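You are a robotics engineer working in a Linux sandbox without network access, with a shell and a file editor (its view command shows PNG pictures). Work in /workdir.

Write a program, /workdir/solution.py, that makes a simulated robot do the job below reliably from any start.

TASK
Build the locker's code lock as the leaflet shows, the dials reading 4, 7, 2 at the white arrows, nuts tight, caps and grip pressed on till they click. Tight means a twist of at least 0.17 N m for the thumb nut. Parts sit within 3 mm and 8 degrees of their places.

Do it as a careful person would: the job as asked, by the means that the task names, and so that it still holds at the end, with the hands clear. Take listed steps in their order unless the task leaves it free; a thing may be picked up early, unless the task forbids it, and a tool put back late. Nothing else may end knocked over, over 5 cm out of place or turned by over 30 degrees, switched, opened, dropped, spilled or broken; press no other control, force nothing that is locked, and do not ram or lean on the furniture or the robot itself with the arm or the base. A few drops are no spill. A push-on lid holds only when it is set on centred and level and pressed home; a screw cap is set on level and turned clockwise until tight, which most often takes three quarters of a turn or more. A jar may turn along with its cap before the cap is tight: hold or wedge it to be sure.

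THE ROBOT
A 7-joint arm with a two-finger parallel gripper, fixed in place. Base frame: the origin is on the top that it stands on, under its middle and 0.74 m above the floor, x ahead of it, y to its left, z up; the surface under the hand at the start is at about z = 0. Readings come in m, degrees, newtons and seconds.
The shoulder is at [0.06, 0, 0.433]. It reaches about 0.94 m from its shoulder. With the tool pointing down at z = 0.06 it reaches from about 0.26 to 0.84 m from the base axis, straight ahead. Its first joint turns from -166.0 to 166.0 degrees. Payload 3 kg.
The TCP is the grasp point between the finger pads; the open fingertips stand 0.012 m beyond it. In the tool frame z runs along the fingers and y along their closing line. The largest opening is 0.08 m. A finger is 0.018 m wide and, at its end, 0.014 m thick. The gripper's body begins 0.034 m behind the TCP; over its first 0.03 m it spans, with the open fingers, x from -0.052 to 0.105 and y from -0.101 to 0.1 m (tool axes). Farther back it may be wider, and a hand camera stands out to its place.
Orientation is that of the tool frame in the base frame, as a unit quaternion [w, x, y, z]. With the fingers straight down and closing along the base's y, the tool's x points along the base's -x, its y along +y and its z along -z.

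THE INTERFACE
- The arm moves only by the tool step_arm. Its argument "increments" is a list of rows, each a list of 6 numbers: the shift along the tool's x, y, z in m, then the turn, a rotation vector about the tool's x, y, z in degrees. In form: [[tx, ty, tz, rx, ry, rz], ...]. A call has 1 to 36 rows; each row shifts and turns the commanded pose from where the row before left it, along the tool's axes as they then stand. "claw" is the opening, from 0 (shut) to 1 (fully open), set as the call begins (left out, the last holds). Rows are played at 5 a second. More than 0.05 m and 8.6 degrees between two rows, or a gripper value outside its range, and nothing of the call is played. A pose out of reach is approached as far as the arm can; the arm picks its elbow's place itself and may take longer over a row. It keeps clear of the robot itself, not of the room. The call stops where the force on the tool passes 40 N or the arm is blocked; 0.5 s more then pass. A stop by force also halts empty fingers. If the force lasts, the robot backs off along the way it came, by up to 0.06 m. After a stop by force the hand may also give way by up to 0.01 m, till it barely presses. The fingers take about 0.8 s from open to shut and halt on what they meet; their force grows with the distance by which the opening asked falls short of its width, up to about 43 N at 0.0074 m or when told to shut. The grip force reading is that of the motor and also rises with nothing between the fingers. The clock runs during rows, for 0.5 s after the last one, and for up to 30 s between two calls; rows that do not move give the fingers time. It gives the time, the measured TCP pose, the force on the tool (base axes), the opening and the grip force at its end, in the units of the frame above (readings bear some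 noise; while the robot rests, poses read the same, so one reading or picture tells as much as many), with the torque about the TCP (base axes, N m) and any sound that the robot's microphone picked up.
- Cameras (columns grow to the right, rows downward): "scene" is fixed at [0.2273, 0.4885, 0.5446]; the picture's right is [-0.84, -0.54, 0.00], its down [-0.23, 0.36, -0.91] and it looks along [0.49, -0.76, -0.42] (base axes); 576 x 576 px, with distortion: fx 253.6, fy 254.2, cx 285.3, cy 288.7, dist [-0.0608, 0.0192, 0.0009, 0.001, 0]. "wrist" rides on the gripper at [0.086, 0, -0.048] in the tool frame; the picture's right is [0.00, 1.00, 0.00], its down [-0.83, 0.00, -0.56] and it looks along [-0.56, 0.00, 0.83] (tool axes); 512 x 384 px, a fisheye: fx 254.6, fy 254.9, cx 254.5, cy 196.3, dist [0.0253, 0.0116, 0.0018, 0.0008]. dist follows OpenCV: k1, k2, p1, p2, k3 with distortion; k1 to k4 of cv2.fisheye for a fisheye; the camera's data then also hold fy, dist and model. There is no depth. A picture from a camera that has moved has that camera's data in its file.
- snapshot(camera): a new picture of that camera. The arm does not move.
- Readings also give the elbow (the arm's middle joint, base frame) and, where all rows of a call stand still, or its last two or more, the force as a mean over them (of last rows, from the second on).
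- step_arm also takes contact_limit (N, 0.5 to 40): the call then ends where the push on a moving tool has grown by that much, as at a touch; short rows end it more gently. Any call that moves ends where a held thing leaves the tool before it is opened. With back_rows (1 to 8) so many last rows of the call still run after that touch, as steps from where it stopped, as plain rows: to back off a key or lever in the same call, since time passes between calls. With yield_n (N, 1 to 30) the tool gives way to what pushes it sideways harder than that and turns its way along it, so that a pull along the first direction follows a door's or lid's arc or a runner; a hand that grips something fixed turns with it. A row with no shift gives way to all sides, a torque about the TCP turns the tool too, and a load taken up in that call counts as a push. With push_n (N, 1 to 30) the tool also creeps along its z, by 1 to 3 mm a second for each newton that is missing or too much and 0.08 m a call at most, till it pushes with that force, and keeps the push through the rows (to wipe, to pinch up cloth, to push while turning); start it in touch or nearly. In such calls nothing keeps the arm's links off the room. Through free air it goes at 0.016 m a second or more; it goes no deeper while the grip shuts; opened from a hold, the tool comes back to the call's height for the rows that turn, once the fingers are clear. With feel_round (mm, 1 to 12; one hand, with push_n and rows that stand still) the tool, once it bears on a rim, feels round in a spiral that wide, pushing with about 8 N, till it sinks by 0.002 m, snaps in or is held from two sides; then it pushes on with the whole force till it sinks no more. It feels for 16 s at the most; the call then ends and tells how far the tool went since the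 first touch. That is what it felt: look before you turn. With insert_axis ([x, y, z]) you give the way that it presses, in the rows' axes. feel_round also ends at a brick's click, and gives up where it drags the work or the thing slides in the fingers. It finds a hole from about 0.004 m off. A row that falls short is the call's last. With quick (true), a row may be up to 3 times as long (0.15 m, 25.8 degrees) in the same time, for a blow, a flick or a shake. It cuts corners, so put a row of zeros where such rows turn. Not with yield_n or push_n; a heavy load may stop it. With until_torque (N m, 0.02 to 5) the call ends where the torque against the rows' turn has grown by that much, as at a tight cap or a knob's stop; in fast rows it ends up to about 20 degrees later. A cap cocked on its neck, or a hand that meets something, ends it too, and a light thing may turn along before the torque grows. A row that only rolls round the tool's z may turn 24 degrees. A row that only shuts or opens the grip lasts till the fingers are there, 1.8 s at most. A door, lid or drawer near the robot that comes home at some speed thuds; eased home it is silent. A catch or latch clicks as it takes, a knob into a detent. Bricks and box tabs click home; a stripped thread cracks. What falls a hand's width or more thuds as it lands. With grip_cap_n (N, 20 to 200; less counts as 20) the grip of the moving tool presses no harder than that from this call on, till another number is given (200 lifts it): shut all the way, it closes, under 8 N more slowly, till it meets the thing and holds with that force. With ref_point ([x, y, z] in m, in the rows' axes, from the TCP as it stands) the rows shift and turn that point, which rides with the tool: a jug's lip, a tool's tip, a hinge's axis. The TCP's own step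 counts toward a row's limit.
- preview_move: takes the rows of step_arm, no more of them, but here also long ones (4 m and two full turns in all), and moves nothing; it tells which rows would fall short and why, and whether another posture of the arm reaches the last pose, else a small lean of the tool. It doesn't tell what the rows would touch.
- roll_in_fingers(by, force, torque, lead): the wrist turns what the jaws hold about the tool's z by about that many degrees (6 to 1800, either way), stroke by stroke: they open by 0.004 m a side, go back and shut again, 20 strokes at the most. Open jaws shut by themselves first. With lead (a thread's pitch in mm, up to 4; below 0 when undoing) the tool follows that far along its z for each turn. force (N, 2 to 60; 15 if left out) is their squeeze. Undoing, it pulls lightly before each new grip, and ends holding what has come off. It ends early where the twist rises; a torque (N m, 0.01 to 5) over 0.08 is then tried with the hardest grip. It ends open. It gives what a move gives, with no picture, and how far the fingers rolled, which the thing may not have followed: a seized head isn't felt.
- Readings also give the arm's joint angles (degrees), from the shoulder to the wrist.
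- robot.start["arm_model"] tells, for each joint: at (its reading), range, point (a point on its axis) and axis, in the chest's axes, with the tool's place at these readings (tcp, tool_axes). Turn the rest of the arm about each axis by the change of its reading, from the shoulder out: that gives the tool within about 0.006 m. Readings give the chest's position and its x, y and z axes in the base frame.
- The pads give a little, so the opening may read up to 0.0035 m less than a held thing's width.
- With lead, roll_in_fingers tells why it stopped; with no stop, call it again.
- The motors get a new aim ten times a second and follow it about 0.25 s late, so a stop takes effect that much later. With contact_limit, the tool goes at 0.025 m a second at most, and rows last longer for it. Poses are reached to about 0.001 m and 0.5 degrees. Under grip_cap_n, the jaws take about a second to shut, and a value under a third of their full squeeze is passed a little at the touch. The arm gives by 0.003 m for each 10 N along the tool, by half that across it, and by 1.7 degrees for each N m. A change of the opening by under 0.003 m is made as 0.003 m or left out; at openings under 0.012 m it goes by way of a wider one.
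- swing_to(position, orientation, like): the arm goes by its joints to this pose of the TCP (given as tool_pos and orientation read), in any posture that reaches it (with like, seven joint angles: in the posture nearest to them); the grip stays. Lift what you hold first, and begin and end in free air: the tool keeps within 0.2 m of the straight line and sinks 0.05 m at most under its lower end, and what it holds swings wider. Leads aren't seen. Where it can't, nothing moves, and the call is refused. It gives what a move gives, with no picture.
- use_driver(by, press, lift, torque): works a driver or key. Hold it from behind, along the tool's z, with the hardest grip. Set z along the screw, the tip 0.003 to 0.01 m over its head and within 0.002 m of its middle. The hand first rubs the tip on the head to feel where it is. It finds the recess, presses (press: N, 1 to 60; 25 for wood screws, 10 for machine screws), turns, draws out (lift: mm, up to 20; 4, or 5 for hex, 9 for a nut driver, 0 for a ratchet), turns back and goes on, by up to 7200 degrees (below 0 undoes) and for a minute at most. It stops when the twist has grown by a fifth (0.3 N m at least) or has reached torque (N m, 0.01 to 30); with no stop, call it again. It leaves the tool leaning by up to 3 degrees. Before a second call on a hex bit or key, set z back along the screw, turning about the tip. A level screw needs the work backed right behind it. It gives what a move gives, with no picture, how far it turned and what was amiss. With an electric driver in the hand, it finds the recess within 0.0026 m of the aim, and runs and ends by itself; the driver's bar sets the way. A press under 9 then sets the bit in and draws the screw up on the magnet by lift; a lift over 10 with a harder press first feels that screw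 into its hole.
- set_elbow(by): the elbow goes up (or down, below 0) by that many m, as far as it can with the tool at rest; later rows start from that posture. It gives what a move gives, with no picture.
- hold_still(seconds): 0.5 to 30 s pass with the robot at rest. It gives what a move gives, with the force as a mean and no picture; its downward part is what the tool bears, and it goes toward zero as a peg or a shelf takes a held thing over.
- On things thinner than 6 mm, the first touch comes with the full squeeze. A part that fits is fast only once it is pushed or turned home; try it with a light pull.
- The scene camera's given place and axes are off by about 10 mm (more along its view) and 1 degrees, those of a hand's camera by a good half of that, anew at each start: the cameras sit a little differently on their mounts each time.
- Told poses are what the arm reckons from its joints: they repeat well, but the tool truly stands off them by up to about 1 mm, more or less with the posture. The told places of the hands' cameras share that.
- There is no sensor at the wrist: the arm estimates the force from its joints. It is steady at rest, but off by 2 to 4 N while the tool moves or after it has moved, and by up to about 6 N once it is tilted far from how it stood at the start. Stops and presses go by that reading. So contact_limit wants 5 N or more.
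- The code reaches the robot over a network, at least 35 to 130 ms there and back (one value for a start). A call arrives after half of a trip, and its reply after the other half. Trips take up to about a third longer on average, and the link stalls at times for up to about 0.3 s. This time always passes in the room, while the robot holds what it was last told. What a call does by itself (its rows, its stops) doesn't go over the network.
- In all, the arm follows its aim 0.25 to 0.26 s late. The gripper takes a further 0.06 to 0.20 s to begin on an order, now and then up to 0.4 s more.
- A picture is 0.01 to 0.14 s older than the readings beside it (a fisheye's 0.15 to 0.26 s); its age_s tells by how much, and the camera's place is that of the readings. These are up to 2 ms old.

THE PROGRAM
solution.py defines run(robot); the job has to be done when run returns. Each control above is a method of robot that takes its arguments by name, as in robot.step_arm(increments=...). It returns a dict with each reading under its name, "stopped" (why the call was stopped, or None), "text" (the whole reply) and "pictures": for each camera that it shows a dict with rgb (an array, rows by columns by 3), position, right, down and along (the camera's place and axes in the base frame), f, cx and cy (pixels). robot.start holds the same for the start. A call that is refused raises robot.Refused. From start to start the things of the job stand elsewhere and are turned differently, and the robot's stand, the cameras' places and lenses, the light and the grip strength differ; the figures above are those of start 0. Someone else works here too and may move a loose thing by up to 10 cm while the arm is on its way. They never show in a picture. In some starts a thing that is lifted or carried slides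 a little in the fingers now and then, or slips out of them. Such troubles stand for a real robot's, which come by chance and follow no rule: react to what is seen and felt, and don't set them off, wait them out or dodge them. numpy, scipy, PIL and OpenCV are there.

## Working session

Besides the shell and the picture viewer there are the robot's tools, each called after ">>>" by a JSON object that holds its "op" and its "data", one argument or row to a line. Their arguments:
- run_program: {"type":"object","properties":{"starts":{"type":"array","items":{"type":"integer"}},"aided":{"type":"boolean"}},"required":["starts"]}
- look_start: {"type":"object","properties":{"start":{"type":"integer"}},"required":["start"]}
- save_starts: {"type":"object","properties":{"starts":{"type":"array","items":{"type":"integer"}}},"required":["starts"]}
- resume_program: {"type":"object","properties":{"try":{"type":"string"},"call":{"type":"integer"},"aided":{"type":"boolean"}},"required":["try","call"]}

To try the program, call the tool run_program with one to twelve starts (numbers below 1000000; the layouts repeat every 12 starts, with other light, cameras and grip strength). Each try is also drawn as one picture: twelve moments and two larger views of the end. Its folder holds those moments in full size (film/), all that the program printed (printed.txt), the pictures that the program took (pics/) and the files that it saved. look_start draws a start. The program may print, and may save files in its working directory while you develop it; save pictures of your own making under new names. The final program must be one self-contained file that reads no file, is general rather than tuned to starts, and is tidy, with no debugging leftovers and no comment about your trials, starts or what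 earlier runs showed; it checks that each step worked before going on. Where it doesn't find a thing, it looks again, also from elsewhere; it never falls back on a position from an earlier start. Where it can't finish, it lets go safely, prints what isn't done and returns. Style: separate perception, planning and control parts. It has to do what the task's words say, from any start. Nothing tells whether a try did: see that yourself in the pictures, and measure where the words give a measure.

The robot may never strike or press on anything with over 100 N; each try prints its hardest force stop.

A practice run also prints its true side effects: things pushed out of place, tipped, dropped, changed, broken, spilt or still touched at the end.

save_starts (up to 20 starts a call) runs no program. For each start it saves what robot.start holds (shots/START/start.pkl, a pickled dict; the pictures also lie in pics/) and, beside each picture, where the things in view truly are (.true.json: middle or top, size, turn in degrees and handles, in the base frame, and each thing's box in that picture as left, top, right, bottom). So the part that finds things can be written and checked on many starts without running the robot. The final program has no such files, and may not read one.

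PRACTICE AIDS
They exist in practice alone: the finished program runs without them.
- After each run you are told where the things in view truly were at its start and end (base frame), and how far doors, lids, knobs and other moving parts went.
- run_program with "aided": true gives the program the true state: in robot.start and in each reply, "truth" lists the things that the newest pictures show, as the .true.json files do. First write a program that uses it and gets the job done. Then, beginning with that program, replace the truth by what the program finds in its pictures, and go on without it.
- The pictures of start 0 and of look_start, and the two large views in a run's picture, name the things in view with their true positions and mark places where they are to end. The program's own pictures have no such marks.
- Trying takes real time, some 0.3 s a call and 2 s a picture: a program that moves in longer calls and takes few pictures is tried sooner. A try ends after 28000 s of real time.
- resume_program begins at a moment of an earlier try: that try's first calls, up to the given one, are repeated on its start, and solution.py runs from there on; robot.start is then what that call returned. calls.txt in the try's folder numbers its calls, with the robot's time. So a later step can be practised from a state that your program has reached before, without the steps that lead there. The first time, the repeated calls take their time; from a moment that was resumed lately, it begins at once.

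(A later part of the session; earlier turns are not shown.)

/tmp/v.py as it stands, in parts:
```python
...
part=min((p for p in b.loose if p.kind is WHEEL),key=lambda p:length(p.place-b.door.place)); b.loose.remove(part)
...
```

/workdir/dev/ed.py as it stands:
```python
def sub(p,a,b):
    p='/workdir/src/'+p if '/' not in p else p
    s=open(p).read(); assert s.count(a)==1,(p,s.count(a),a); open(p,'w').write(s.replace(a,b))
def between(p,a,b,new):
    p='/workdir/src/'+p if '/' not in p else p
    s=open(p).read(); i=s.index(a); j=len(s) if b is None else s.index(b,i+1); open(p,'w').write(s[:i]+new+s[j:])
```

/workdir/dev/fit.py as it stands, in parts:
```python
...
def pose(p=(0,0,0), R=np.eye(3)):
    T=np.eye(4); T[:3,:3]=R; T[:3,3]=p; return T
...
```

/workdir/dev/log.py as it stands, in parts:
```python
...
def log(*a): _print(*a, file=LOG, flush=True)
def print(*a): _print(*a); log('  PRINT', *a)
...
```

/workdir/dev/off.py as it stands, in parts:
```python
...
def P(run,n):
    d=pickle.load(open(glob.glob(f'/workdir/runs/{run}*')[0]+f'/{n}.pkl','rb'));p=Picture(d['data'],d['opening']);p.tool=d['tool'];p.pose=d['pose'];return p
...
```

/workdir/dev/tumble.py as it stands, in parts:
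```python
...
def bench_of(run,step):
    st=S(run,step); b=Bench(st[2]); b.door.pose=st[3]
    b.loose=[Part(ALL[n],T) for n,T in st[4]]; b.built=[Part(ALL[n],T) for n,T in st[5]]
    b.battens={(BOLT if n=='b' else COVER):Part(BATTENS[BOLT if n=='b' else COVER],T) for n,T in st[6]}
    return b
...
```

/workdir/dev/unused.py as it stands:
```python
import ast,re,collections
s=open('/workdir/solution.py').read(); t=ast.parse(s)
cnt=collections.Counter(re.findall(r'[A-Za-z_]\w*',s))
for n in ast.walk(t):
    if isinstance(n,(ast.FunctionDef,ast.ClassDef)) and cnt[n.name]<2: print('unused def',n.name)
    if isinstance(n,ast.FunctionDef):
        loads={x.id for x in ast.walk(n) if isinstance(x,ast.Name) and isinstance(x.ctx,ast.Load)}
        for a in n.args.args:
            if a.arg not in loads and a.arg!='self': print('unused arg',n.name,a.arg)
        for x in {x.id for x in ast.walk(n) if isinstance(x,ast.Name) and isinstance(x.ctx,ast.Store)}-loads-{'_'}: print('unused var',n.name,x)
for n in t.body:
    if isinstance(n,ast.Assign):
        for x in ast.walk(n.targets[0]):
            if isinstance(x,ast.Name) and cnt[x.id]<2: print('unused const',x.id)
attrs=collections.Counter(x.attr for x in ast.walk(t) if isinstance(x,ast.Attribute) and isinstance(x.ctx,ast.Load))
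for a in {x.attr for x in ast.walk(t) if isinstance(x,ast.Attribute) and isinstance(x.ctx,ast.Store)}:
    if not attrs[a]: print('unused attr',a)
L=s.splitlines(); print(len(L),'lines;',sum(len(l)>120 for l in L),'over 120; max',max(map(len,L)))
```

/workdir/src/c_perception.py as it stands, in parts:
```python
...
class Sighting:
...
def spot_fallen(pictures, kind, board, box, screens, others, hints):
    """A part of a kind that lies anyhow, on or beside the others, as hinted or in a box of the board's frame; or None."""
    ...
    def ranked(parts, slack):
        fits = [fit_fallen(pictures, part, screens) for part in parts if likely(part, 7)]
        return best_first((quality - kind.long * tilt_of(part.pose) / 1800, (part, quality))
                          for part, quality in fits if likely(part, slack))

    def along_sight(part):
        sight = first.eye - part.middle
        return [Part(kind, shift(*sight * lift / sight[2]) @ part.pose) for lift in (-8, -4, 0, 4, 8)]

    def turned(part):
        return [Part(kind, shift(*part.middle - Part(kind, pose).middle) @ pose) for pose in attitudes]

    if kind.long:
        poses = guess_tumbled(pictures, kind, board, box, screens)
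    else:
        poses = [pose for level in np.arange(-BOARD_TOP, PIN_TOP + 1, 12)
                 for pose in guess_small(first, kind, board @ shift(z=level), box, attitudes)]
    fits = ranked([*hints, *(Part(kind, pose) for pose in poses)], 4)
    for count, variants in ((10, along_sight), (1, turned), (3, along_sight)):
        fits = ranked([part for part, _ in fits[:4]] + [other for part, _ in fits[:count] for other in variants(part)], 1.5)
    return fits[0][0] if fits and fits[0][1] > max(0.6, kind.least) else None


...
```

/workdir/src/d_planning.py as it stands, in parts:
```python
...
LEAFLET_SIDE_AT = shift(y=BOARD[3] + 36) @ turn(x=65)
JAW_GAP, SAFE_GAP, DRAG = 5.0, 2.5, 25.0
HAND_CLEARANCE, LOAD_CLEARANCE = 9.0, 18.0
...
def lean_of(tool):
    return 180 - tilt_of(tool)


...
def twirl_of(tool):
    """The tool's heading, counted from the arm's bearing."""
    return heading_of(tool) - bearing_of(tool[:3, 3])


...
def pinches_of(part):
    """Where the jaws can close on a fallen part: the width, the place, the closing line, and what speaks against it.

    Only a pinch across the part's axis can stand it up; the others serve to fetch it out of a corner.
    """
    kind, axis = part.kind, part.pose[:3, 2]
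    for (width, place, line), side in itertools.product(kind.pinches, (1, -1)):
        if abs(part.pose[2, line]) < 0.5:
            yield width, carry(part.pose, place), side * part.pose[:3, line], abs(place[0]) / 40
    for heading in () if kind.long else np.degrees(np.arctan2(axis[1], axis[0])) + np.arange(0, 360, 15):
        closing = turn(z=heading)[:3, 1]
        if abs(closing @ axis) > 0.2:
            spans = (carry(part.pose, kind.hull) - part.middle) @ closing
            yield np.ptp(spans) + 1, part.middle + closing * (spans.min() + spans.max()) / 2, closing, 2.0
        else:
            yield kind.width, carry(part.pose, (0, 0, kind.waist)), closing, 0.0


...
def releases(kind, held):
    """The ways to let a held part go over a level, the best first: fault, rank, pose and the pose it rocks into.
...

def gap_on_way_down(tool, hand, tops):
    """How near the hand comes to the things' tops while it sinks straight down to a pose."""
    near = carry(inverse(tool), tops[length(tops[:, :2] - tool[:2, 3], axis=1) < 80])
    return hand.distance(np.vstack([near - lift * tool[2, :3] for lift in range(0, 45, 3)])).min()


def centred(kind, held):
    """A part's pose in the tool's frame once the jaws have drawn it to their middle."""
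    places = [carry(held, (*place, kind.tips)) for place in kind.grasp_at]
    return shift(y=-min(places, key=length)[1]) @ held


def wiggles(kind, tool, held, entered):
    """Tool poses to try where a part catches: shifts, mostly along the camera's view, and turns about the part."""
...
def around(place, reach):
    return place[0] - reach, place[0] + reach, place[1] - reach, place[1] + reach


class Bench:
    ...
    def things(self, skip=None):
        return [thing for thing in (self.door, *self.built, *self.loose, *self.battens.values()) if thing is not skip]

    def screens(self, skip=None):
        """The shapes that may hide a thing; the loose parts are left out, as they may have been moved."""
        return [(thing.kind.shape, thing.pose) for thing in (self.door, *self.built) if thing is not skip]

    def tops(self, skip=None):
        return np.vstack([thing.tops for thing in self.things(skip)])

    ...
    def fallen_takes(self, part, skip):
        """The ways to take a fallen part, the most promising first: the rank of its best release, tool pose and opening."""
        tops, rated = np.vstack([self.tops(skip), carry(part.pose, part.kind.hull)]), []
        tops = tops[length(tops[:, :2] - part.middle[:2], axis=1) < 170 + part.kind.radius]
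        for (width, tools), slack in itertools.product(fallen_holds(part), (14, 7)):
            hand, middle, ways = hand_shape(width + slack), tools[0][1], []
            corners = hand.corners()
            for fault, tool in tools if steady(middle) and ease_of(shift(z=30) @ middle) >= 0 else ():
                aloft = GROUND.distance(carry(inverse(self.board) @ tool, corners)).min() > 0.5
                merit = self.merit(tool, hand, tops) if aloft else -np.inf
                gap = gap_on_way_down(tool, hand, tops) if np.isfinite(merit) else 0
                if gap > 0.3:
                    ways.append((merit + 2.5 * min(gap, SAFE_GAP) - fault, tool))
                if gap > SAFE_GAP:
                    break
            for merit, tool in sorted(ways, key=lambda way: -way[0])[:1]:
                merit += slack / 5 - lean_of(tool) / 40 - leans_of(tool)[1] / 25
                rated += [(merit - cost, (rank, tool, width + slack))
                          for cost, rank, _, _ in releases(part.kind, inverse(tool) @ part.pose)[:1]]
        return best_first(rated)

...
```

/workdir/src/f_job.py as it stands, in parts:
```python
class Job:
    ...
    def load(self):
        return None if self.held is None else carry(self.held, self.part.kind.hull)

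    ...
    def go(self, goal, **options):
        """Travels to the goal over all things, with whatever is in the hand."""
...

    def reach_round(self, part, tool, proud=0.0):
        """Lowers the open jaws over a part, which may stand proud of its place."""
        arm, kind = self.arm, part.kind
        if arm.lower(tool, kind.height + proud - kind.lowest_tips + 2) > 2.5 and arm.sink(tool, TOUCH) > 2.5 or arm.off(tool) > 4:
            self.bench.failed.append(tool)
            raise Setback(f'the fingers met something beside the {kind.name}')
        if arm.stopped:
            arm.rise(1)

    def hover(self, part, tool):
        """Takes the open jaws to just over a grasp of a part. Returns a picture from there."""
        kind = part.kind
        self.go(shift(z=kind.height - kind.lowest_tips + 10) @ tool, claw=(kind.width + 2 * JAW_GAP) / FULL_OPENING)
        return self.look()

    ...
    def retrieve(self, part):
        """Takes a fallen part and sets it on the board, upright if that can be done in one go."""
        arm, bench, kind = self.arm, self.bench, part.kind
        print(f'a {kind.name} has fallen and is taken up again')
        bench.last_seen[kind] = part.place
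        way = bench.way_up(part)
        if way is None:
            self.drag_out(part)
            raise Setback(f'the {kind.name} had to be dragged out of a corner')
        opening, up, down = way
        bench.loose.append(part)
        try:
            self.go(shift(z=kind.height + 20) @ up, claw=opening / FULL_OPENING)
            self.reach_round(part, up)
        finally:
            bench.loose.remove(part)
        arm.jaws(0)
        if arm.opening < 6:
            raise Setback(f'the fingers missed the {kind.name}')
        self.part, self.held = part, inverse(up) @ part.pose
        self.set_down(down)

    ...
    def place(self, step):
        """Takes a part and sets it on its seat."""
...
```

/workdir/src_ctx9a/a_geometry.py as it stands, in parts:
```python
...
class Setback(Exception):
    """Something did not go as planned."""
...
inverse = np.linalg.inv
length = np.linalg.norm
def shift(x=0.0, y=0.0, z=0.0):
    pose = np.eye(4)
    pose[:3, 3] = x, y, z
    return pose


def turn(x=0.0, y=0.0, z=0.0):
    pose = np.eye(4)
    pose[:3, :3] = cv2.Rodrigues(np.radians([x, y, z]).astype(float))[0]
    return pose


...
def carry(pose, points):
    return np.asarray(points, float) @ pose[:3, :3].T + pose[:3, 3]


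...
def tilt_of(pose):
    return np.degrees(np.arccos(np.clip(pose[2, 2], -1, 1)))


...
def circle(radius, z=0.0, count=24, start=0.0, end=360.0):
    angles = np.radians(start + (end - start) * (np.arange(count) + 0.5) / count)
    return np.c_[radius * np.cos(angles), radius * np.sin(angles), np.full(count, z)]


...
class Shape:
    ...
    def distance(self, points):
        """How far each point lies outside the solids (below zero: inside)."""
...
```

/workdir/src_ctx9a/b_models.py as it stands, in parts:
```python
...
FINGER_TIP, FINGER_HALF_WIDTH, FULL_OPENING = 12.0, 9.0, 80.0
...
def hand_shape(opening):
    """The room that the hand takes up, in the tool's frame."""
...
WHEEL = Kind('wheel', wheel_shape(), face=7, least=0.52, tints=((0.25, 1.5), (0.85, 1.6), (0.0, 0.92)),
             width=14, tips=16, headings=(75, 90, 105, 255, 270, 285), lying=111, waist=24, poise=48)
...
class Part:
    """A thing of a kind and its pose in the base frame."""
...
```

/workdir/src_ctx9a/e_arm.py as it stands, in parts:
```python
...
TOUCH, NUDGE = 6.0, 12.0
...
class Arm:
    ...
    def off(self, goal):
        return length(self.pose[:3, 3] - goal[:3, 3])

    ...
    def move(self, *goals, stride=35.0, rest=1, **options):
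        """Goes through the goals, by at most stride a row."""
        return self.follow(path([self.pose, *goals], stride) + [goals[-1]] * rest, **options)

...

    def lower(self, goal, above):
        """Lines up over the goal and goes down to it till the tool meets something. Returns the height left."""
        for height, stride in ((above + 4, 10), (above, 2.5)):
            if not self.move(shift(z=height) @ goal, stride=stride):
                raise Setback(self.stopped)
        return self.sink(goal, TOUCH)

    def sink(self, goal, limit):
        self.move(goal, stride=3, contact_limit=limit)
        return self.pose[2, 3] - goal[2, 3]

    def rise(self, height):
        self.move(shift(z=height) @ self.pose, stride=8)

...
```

View /tmp/l1.png

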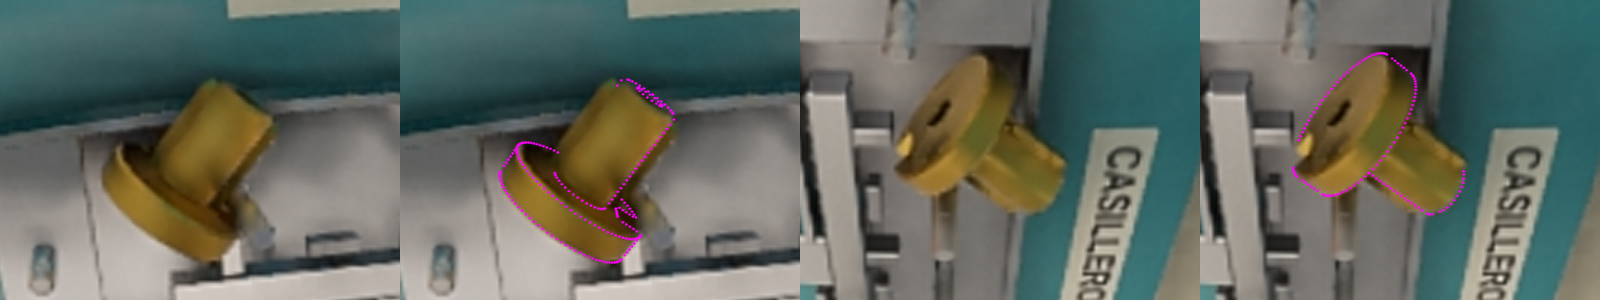

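```bash
cd /workdir; python3 - <<'EOF'
exec(open('dev/ed.py').read())
sub('c_perception.py',"""    if kind.long:
        poses = guess_tumbled""","""    def rocked(part):
        rocks = [shift(*part.middle) @ turn(*rock) @ shift(*-part.middle) for rock in circle(20, 0, 6)]
        return [Part(kind, rock @ part.pose @ turn(z=yaw)) for rock in rocks for yaw in ((0,) if kind.long else (0, 180))]

    if kind.long:
        poses = guess_tumbled""")
sub('c_perception.py',"((10, along_sight), (1, turned), (3, along_sight))","((10, along_sight), (1, turned), (4, rocked), (3, along_sight))")
EOF
OMP_NUM_THREADS=1 python3 /tmp/v.py | tail -1; cat > /tmp/v2.py <<'EOF'
exec(open('/workdir/dev/tumble.py').read().split('def case')[0])
run,step,kind='035_start102',2,WHEEL
b=bench_of(run,step); part=min((p for p in b.loose if p.kind is kind),key=lambda p:length(p.place-b.door.place)); b.loose.remove(part)
p=Part(kind,pickle.load(open('/tmp/pose_%s.pkl'%run,'rb'))); tops=np.vstack([b.tops(),carry(p.pose,kind.hull)])
for rank,tool,o in b.fallen_takes(p,p)[:14]:
    r=releases(kind,inverse(tool)@p.pose)[0]
    print(rank,'o%.0f'%o,carry(inverse(p.pose),tool[:3,3]).round(),'lean %.0f h%.0f gap %.1f cost %.1f tilt %.0f'%(lean_of(tool)*np.sign(tool[2,0]),twirl_of(tool),gap_on_way_down(tool,hand_shape(o),tops),r[0],tilt_of(r[2])))
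EOF
OMP_NUM_THREADS=1 python3 /tmp/v2.py; grep -h "WAYUP wheel" runs/03[1-5]*/log.txt | grep -E "tilt 1[01][0-9] o" | grep -v -E "tilt 1[01][0-9]$" | cut -c1-160
```

```text
[(array([132.,  61., -19.]), 2, 0.75), (array([132.,  62., -19.]), 2, 0.74), (array([ -2.,  11., -20.]), 114, 0.7), (array([ -1.,   8., -19.]), 109, 0.69), (array([127.,  56., -18.]), 27, 0.67), (array([135.,  70., -39.]), 126, 0.66), (array([142.,  74., -43.]), 111, 0.66), (array([ -0.,   5., -10.]), 118, 0.65)]
0 o50 [-2. -3. 15.] lean -12 h-64 gap 7.5 cost 5.0 tilt 42
0 o50 [-4.  3. 15.] lean -12 h-34 gap 7.6 cost 5.0 tilt 42
0 o43 [-2. -3. 15.] lean -12 h-64 gap 4.1 cost 5.0 tilt 42
0 o43 [-4.  3. 15.] lean -12 h-34 gap 4.1 cost 5.0 tilt 42
1 o28 [-4. -0. 23.] lean 0 h130 gap 3.3 cost 10.0 tilt 111
1 o28 [-4. -0. 23.] lean 0 h-50 gap 3.3 cost 10.0 tilt 111
1 o28 [-6. -0. 23.] lean 8 h130 gap 2.8 cost 10.2 tilt 111
1 o50 [-2. -3. 15.] lean 0 h116 gap 7.7 cost 10.0 tilt 111
1 o50 [-2. -3. 15.] lean 0 h-64 gap 7.7 cost 10.0 tilt 111
1 o50 [-2.  3. 15.] lean 0 h-34 gap 7.6 cost 10.0 tilt 111
1 o55 [-1. -1. 13.] lean 0 h71 gap 7.5 cost 10.0 tilt 111
1 o53 [-1.  3. 14.] lean 0 h-19 gap 7.5 cost 10.0 tilt 111
1 o54 [-1. -0. 14.] lean 0 h41 gap 7.5 cost 10.0 tilt 111
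1 o55 [-1. -2. 13.] lean 0 h86 gap 7.5 cost 10.0 tilt 111
    WAYUP wheel -165.8 -86.4 11.9 tilt 112 o22 556.3 297.8 29.4 h97(rel 66) lean 40 -> 620.1 334.3 44.6 h210(rel 179) lean 28 tilt 44
    WAYUP wheel -167.2 -85.2 12.2 tilt 111 o22 559.0 298.0 31.8 h90(rel 59) lean 40 -> 650.0 224.4 45.4 h192(rel 171) lean 28 tilt 43
    WAYUP wheel -167.3 -84.7 11.5 tilt 111 o22 560.0 297.7 33.2 h86(rel 55) lean 40 -> 567.2 307.1 46.1 h216(rel 184) lean 28 tilt 43
    WAYUP wheel -166.2 19.5 11.8 tilt 113 o28 279.9 593.2 30.8 h89(rel 19) lean 40 -> 405.5 423.8 44.8 h231(rel 180) lean 28 tilt 45
    WAYUP wheel -29.8 62.3 26.6 tilt 108 o28 599.3 120.6 40.8 h131(rel 118) lean 24 -> 608.2 76.2 41.8 h22(rel 14) lean 60 tilt 24
    WAYUP wheel -101.2 149.8 12.4 tilt 112 o28 638.3 30.6 27.6 h-37(rel -40) lean 16 -> 506.5 53.5 43.0 h11(rel 4) lean 60 tilt 36
    WAYUP wheel -33.5 136.1 12.3 tilt 111 o28 412.3 -399.2 26.3 h-98(rel -49) lean 8 -> 550.5 -186.6 41.0 h-30(rel -9) lean 60 tilt 43
    WAYUP wheel -31.6 136.7 12.3 tilt 112 o28 410.7 -400.0 26.3 h-101(rel -52) lean 8 -> 550.0 -187.2 41.0 h-26(rel -5) lean 60 tilt 44
    WAYUP wheel -28.6 136.0 12.3 tilt 111 o28 408.0 -399.4 26.3 h-104(rel -55) lean 8 -> 550.3 -186.8 41.0 h-29(rel -8) lean 60 tilt 43
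    WAYUP wheel -28.8 63.1 26.6 tilt 108 o28 601.2 117.9 42.0 h135(rel 123) lean 24 -> 595.4 61.7 44.1 h35(rel 29) lean 60 tilt 24
    WAYUP wheel -34.7 107.3 13.2 tilt 108 o28 596.2 32.3 27.5 h85(rel 81) lean 16 -> 580.6 18.9 44.2 h-1(rel -3) lean 60 tilt 32
```

```bash
cd /workdir; python3 - <<'EOF'
exec(open('dev/ed.py').read())
between('c_perception.py',"    def along_sight(part):","    if kind.long:\n        poses = guess_tumbled",'''    def along_sight(part):
        sight = first.eye - part.middle
        return [Part(kind, shift(*sight * lift / sight[2]) @ part.pose) for lift in (-8, -4, 0, 4, 8)]

    def rocked(part):
        return [Part(kind, shift(*near.middle) @ turn(*rock) @ shift(*-near.middle) @ near.pose)
                for near in along_sight(part)[2::2] for rock in circle(25, 0, 6)]

    def turned(part):
        return [Part(kind, shift(*part.middle - Part(kind, pose).middle) @ pose) for pose in attitudes]

''')
between('c_perception.py',"    for count, variants in ((10, along_sight)","    return fits[0][0] if fits and",'''    for stage in (((10, along_sight), (4, rocked)), ((1, turned),), ((3, along_sight),)):
        trials = [other for count, variants in stage for part, _ in fits[:count] for other in variants(part)]
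        fits = ranked([part for part, _ in fits[:4]] + trials, 1.5)
''')
sub('d_planning.py',"closing, 2.0","closing, 6.0")
between('d_planning.py',"def gap_on_way_down","def centred",'''def gap_on_way_down(tool, hand, tops):
    """How near the hand comes to the things' tops while it sinks straight down to a pose."""
    near = carry(inverse(tool), tops[length(tops[:, :2] - tool[:2, 3], axis=1) < 80])
    return hand.distance(np.vstack([near - lift * tool[2, :3] for lift in range(0, 45, 3)])).min(initial=SAFE_GAP + 1)


def gap_on_way_in(tool, hand, tops, hull):
    """How near the hand comes to the things' tops or a fallen part's hull, sinking and then sliding in along the fingers."""
    return min(gap_on_way_down(tool, hand, tops), hand.distance(carry(inverse(tool), hull)).min(),
               gap_on_way_down(tool @ shift(z=-RUN_UP), hand, np.vstack([tops, hull])))


''')
sub('d_planning.py',"JAW_GAP, SAFE_GAP, DRAG = 5.0, 2.5, 25.0","JAW_GAP, SAFE_GAP = 5.0, 2.5\nRUN_UP, DRAG = 25.0, 25.0")
sub('d_planning.py',"        tops, rated = np.vstack([self.tops(skip), carry(part.pose, part.kind.hull)]), []\n","        tops, hull, rated = self.tops(skip), carry(part.pose, part.kind.hull), []\n")
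sub('d_planning.py',"gap = gap_on_way_down(tool, hand, tops) if","gap = gap_on_way_in(tool, hand, tops, hull) if")
between('e_arm.py',"    def lower(self, goal, above):","    def sink(",'''    def line_up(self, goal, above):
        """Sinks to a height above the goal, at last slowly."""
        for height, stride in ((above + 4, 10), (above, 2.5)):
            if not self.move(shift(z=height) @ goal, stride=stride):
                raise Setback(self.stopped)

    def lower(self, goal, above):
        """Lines up over the goal and goes down to it till the tool meets something. Returns the height left."""
        self.line_up(goal, above)
        return self.sink(goal, TOUCH)

''')
between('f_job.py',"    def reach_round(","    def hover(",'''    def feel_to(self, tool, kind):
        """Moves the open jaws gently to a pose by a part of a kind."""
        arm = self.arm
        if arm.sink(tool, TOUCH) > 2.5 and arm.sink(tool, TOUCH) > 2.5 or arm.off(tool) > 4:
            self.bench.failed.append(tool)
            raise Setback(f'the fingers met something beside the {kind.name}')
        if arm.stopped:
            arm.rise(1)

    def reach_round(self, part, tool, proud=0.0):
        """Lowers the open jaws over a part, which may stand proud of its place."""
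        self.arm.line_up(tool, part.kind.height + proud - part.kind.lowest_tips + 2)
        self.feel_to(tool, part.kind)

''')
sub('f_job.py',"""            self.go(shift(z=kind.height + 20) @ up, claw=opening / FULL_OPENING)
            self.reach_round(part, up)
        finally:
            bench.loose.remove(part)
""","""            self.go(shift(z=RUN_UP) @ ready, claw=opening / FULL_OPENING)
        finally:
            bench.loose.remove(part)
        for tool in (ready, up):
            self.feel_to(tool, kind)
""")
sub('f_job.py',"        opening, up, down = way\n","        opening, up, down = way\n        ready = up @ shift(z=-RUN_UP)\n")
EOF
OMP_NUM_THREADS=1 python3 dev/tumble2.py; OMP_NUM_THREADS=1 python3 /tmp/v2.py | head -8
```

```text
035_start110 the bolt 21s [-18. -16.  41.] rpy [ -1.  -0. -18.] q0.77 o38 hold [ -0. -16.  16.] lean 0 h-64 -> 16 tilt 2 29s
035_start105 the cover 23s [37. 42. 27.] rpy [  0.  -0. -19.] q0.88 o72 hold [-19.   0.  16.] lean 19 h33 -> 0 tilt 0 8s
035_start102 the middle wheel 11s [-33. 136.  12.] rpy [ 110.   66. -152.] q0.71 o28 hold [-3. -1. 20.] lean 8 h-49 -> 60 tilt 43 3s
035_start108 the left cap 6s [ 60. 211.  -3.] rpy [22. 66. 77.] q0.89 o38 hold [-6.  2.  7.] lean 12 h-38 -> 52 tilt 35 1s
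035_start104 the left wheel 19s NONE
0 o28 [-3. -1. 20.] lean -8 h-49 gap 0.1 cost 5.1 tilt 43
1 o28 [-4. -1. 23.] lean 0 h131 gap 3.2 cost 10.0 tilt 111
1 o28 [-4. -1. 23.] lean 0 h-49 gap 3.2 cost 10.0 tilt 111
1 o28 [-6. -1. 23.] lean 8 h130 gap 2.7 cost 10.2 tilt 111
1 o28 [-5. -1. 25.] lean 8 h-50 gap 3.5 cost 10.2 tilt 111
1 o28 [-6. -1. 23.] lean 16 h130 gap 2.1 cost 10.4 tilt 111
0 o21 [-3. -1. 20.] lean -8 h-49 gap -1.1 cost 5.1 tilt 43
1 o28 [-5. -1. 25.] lean -8 h130 gap 3.5 cost 10.2 tilt 111
```

```bash
cd /workdir; OMP_NUM_THREADS=1 python3 dev/tumble.py; OMP_NUM_THREADS=1 timeout 400 python3 dev/upplan.py 0 40
```

```text
034_start101 the bolt 13s [-100.   40.   40.] rpy [-15.  -7. -25.] q0.70 o24 hold [25.  9. 18.] lean 26 -> 0 tilt 0 10s
034_start102 the bolt 16s [-17. -19.  42.] rpy [-10.  -1. -19.] q0.77 o24 hold [25.  6. 26.] lean 1 -> 20 tilt 1 17s
034_start103 the bolt 14s [-60.  58.  31.] rpy [  -3.    0. -117.] q0.81 o38 hold [  0. -14.   5.] lean 48 -> 28 tilt 41 7s
034_start104 the bolt 14s [-29. -20.  45.] rpy [  7.   7. -13.] q0.81 o38 hold [  0. -13.  10.] lean 7 -> 8 tilt 5 37s
034_start106 the bolt 12s [-66.   1.  43.] rpy [-0.  4. 23.] q0.79 o24 hold [31.  9. 19.] lean 24 -> 12 tilt 0 17s
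034_start109 the bolt 8s [ -1. -34.  33.] rpy [-0.  0.  0.] q0.72 o38 hold [  0. -15.  13.] lean 0 -> 0 tilt 0 17s
034_start100 the cover 17s [126. 105.  11.] rpy [-1. -3. -4.] q0.84 o72 hold [25. -0.  8.] lean 4 -> 4 tilt 1 4s
034_start105 the cover 15s [138. 111.   9.] rpy [-1. -0.  9.] q0.86 o72 hold [ 6. -0. 16.] lean 9 -> 0 tilt 0 1s
034_start107 the cover 14s [ 0. -8. 34.] rpy [-0.  0.  0.] q0.87 o72 hold [-0. -0. 12.] lean 0 -> 0 tilt 0 35s
034_start108 the cover 17s [107.  93.  12.] rpy [ -1.   0. -18.] q0.85 takes 0 drag [-0. 25.  0.] 1s
034_start106 the grip 11s [-28. -23.  46.] rpy [109.  85.  54.] q0.73 o36 hold [-6. -3.  3.] lean 0 -> 4 tilt 90 7s
034_start107 the left nut 14s [-119.    1.   25.] rpy [   8.   89. -178.] q0.77 o38 hold [-6. -0. 17.] lean 48 -> 28 tilt 15 9s
034_start109 the left cap 13s [ 29. -50.  20.] rpy [-176.   -1.   -2.] q0.95 takes 0 drag [  8. -24.   0.] 43s
034_start100 the middle cap 11s [49. 49. 20.] rpy [-91.  -0.   1.] q0.86 o34 hold [ 0.  0. 14.] lean 0 -> 0 tilt 1 28s
0 cap tilt 90 at [183. -30.   0.] r251: o34 [0 h23 -> 52 h-0 r559 tilt 38 drop 1] 1s
1 dial tilt 180 at [183.  79.   0.] r396: o56 [-24 h185 -> 60 h11 r376 tilt 96 drop -0] o56 [-8 h11 -> 52 h-7 r328 tilt 30 drop 0] 6s
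2 thumb nut tilt 0 at [-202.   56.    0.] r606: o38 [0 h88 -> 0 h90 r631 tilt 0 drop 0] 2s
3 wheel tilt 0 at [-162.  -46.    0.] r596: o28 [0 h181 -> 0 h177 r627 tilt 0 drop -0] 24s
4 grip tilt 180 at [-102.   19.   38.] r617: o30 [-16 h124 -> 52 h5 r332 tilt 112 drop 0] o30 [-8 h5 -> 56 h3 r349 tilt 26 drop 3] 30s
5 cap tilt 0 at [189.  28.   0.] r331: o34 [0 h-20 -> 0 h-19 r347 tilt 0 drop 0] 2s
6 dial tilt 90 at [160.  69.   0.] r405: o56 [0 h163 -> 56 h22 r334 tilt 34 drop -0] 4s
7 cap tilt 90 at [-63. -55.  14.] r503: o34 [0 h94 -> 52 h49 r622 tilt 38 drop 2] 13s
8 thumb nut tilt 0 at [-208.  -44.    0.] r734: o38 [0 h-17 -> 0 h-49 r478 tilt 0 drop 0] 2s
9 grip tilt 180 at [-202.   14.    0.] r691: o30 [-16 h171 -> 52 h53 r634 tilt 112 drop -0] o30 [-8 h53 -> 56 h5 r323 tilt 26 drop 4] 4s
10 grip tilt 90 at [-18. -34.  38.] r463: o36 [0 h-65 -> -0 h-65 r678 tilt 90 drop 0] o30 [-16 h175 -> 52 h54 r631 tilt 22 drop -0] 13s
11 wheel tilt 111 at [-156.  -44.    0.] r686: o53 [0 h-27 -> 0 h-97 r560 tilt 111 drop 0] o28 [-16 h-7 -> 60 h-9 r547 tilt 35 drop 0] 19s
12 thumb nut tilt 90 at [-215.   80.    0.] r365: o38 [32 h40 -> -24 h182 r431 tilt 34 drop -0] 1s
13 grip tilt 180 at [ 33. -37.  38.] r357: o30 [-16 h-60 -> 52 h-34 r597 tilt 112 drop 0] o30 [-16 h-34 -> 52 h-42 r611 tilt 22 drop 0] 32s
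14 cap tilt 90 at [241. -32.   0.] r344: o34 [-24 h187 -> 52 h4 r374 tilt 14 drop 2] 1s
15 cap tilt 90 at [-12.  64.  14.] r505: o27 [0 h10 -> 52 h35 r576 tilt 38 drop 1] 15s
16 dial tilt 180 at [161.  32.   0.] r342: o56 [-16 h61 -> 60 h17 r550 tilt 104 drop -0] o56 [-16 h17 -> 48 h-1 r587 tilt 26 drop 0] 8s
17 cap tilt 0 at [127. -62.  14.] r422: o34 [0 h-30 -> 0 h-32 r333 tilt 0 drop 0] 19s
18 dial tilt 0 at [ 89. 104.   0.] r416: o56 [0 h144 -> 0 h176 r500 tilt 0 drop -0] 5s
19 dial tilt 90 at [106.  64.  14.] r634: o56 [-8 h80 -> 52 h-11 r416 tilt 30 drop 0] 7s
20 thumb nut tilt 0 at [-239.   47.    0.] r635: o38 [0 h86 -> 0 h86 r631 tilt 0 drop 0] 2s
21 cap tilt 90 at [176.  -4.   0.] r379: o34 [-8 h-41 -> 52 h-1 r352 tilt 30 drop 2] 2s
22 thumb nut tilt 90 at [-81.  50.  14.] r557: o38 [-16 h147 -> 52 h35 r591 tilt 22 drop 0] 11s
23 cap tilt 90 at [148.   0.   0.] r366: o27 [0 h-16 -> 56 h-5 r327 tilt 34 drop 1] 5s
24 thumb nut tilt 90 at [-15.  -4.  38.] r502: o38 [24 h60 -> -24 h177 r504 tilt 42 drop 0] 14s
25 wheel tilt 111 at [-206.   79.    0.] r623: o28 [-24 h107 -> 60 h-3 r547 tilt 27 drop 0] 3s
26 dial tilt 90 at [289.  96.   0.] r333: o56 [0 h-81 -> 52 h15 r556 tilt 38 drop -0] 2s
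27 cap tilt 0 at [187.  13.   0.] r344: o34 [0 h13 -> 0 h-10 r524 tilt 0 drop 0] 2s
28 grip tilt 0 at [ -9. -37.  38.] r493: o30 [0 h33 -> 0 h34 r518 tilt 0 drop 0] 50s
29 wheel tilt 111 at [-167.   -2.    0.] r619: o28 [0 h193 -> -0 h187 r562 tilt 111 drop 0] o28 [-8 h7 -> 60 h5 r534 tilt 43 drop -0] 14s
30 thumb nut tilt 90 at [-260.   27.    0.] r763: o38 [-8 h-63 -> 52 h24 r450 tilt 30 drop 2] 1s
31 grip tilt 90 at [-128.    7.   14.] r517: o31 [0 h20 -> -0 h21 r594 tilt 90 drop 0] o30 [-24 h112 -> 52 h34 r589 tilt 14 drop -0] 12s
32 wheel tilt 111 at [-80.  44.  14.] r496: o54 [0 h-52 -> 0 h-59 r528 tilt 111 drop -0] o28 [-8 h16 -> 60 h15 r549 tilt 43 drop 0] 17s
33 dial tilt 90 at [-27. -40.  38.] r407: o56 [0 h102 -> 52 h-5 r571 tilt 38 drop -0] 12s
34 wheel tilt 0 at [-119.   44.   14.] r619: o28 [0 h131 -> 0 h106 r598 tilt 0 drop 0] 34s
35 thumb nut tilt 90 at [90. 39. 14.] r427: o33 [0 h64 -> -0 h21 r395 tilt 90 drop -0] o38 [8 h96 -> 56 h5 r392 tilt 42 drop 5] 14s
36 wheel tilt 111 at [17. 46. 14.] r496: o54 [0 h117 -> -0 h141 r598 tilt 111 drop -0] o28 [40 h65 -> -28 h182 r619 tilt 43 drop -0] 16s
37 cap tilt 90 at [253.  15.   0.] r303: o34 [-8 h121 -> 52 h5 r399 tilt 30 drop 2] 1s
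38 dial tilt 90 at [209.   6.   0.] r303: o56 [16 h67 -> -28 h180 r351 tilt 46 drop 0] 2s
39 dial tilt 0 at [199.  17.   0.] r309: o56 [0 h104 -> 0 h92 r480 tilt 0 drop 0] 3s
```

```bash
cd /workdir; cat > /tmp/v.py <<'EOF'
exec(open('/workdir/dev/tumble.py').read().split('def case')[0])
run='035_start104'; b=bench_of(run,1); txt=open('runs/%s/log.txt'%run).read().split('DROP the left wheel')[1]
part=min((p for p in b.loose if p.kind is WHEEL),key=lambda p:length(p.place-b.door.place)); b.loose.remove(part)
ns=re.findall(r'pic (\d+) search',txt)[:2]; ps=[P(run,'p'+n) for n in ns]; true=carry(b.board,(-55.3,13.5,35.7))
_bf=best_first
def best_first(r):
    o=_bf(list(r)); print(len(o),[((f[0].middle-true).round().tolist(),round(tilt_of(f[0].pose)),round(float(f[1]),2)) for f in o[:7]]); return o
_gs=guess_small
def guess_small(*a):
    o=_gs(*a); print('  lvl',[((Part(WHEEL,T).middle-true).round().tolist(),round(tilt_of(T))) for T in o if length((Part(WHEEL,T).middle-true)[:2])<30]); return o
spot_fallen(ps,WHEEL,b.board,around((-96,9),100),b.screens(),b.things(),[])
EOF
OMP_NUM_THREADS=1 python3 /tmp/v.py
```

```text
  lvl [([19.0, 6.0, -26.0], 70), ([-26.0, -1.0, -35.0], 111), ([-2.0, 15.0, -35.0], 111), ([-16.0, 3.0, -35.0], 111)]
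  lvl [([27.0, -6.0, -14.0], 70)]
  lvl [([26.0, -1.0, -2.0], 70), ([-6.0, -11.0, -11.0], 111), ([-21.0, -7.0, -11.0], 111)]
  lvl [([-1.0, 2.0, 1.0], 111)]
  lvl [([4.0, 1.0, 13.0], 111), ([-26.0, -7.0, 22.0], 70)]
  lvl [([23.0, -14.0, 34.0], 70), ([11.0, -15.0, 34.0], 70), ([-23.0, -9.0, 34.0], 70), ([-3.0, 17.0, 25.0], 111)]
  lvl [([22.0, -12.0, 46.0], 70), ([28.0, 4.0, 46.0], 70), ([-20.0, 21.0, 46.0], 70), ([-7.0, 22.0, 46.0], 70), ([6.0, 10.0, 37.0], 111), ([-20.0, -14.0, 46.0], 70)]
32 [([131.0, 57.0, -29.0], 36, 0.57), ([128.0, 58.0, -12.0], 4, 0.57), ([138.0, -72.0, -22.0], 35, 0.55), ([0.0, 1.0, 1.0], 117, 0.54), ([143.0, -80.0, -26.0], 107, 0.53), ([136.0, 71.0, -37.0], 118, 0.53), ([5.0, 0.0, 15.0], 108, 0.47)]
45 [([0.0, -0.0, 0.0], 85, 0.69), ([-0.0, 5.0, -10.0], 118, 0.62), ([-1.0, -1.0, 3.0], 128, 0.57), ([125.0, 54.0, -8.0], 22, 0.57), ([128.0, 58.0, -12.0], 6, 0.56), ([-0.0, 0.0, -1.0], 127, 0.55), ([0.0, 1.0, 2.0], 118, 0.55)]
43 [([0.0, -0.0, -0.0], 84, 0.72), ([-0.0, 5.0, -10.0], 118, 0.65), ([-0.0, -1.0, 3.0], 126, 0.57), ([126.0, 55.0, -9.0], 21, 0.56), ([-2.0, -0.0, -2.0], 64, 0.52), ([1.0, 1.0, 1.0], 112, 0.51), ([0.0, -0.0, 1.0], 39, 0.5)]
19 [([-0.0, -0.0, -0.0], 84, 0.72), ([0.0, -0.0, 0.0], 84, 0.72), ([0.0, -0.0, 0.0], 84, 0.72), ([0.0, -0.0, -0.0], 84, 0.71), ([-0.0, 5.0, -10.0], 118, 0.65), ([-0.0, 5.0, -10.0], 118, 0.65), ([-0.0, 5.0, -10.0], 118, 0.62)]
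```

```bash
cd /workdir && ls && cat build.sh && python3 dev/unused.py && wc -l src/*.py && ls dev/resume.txt 2>&1
```

```text
build.sh
dev
log.txt
pics
runs
shots
solution.py
src
src_ctx4
src_ctx6
src_ctx8
src_ctx9a
start0
#!/bin/bash
# build.sh [extra dev file]
cd /workdir; cat src/[a-z]_*.py $@ > solution.py
2379 lines; 53 over 120; max 256
   240 src/a_geometry.py
   230 src/b_models.py
   629 src/c_perception.py
   454 src/d_planning.py
   112 src/e_arm.py
   591 src/f_job.py
  2256 total
ls: cannot access 'dev/resume.txt': No such file or directory
```

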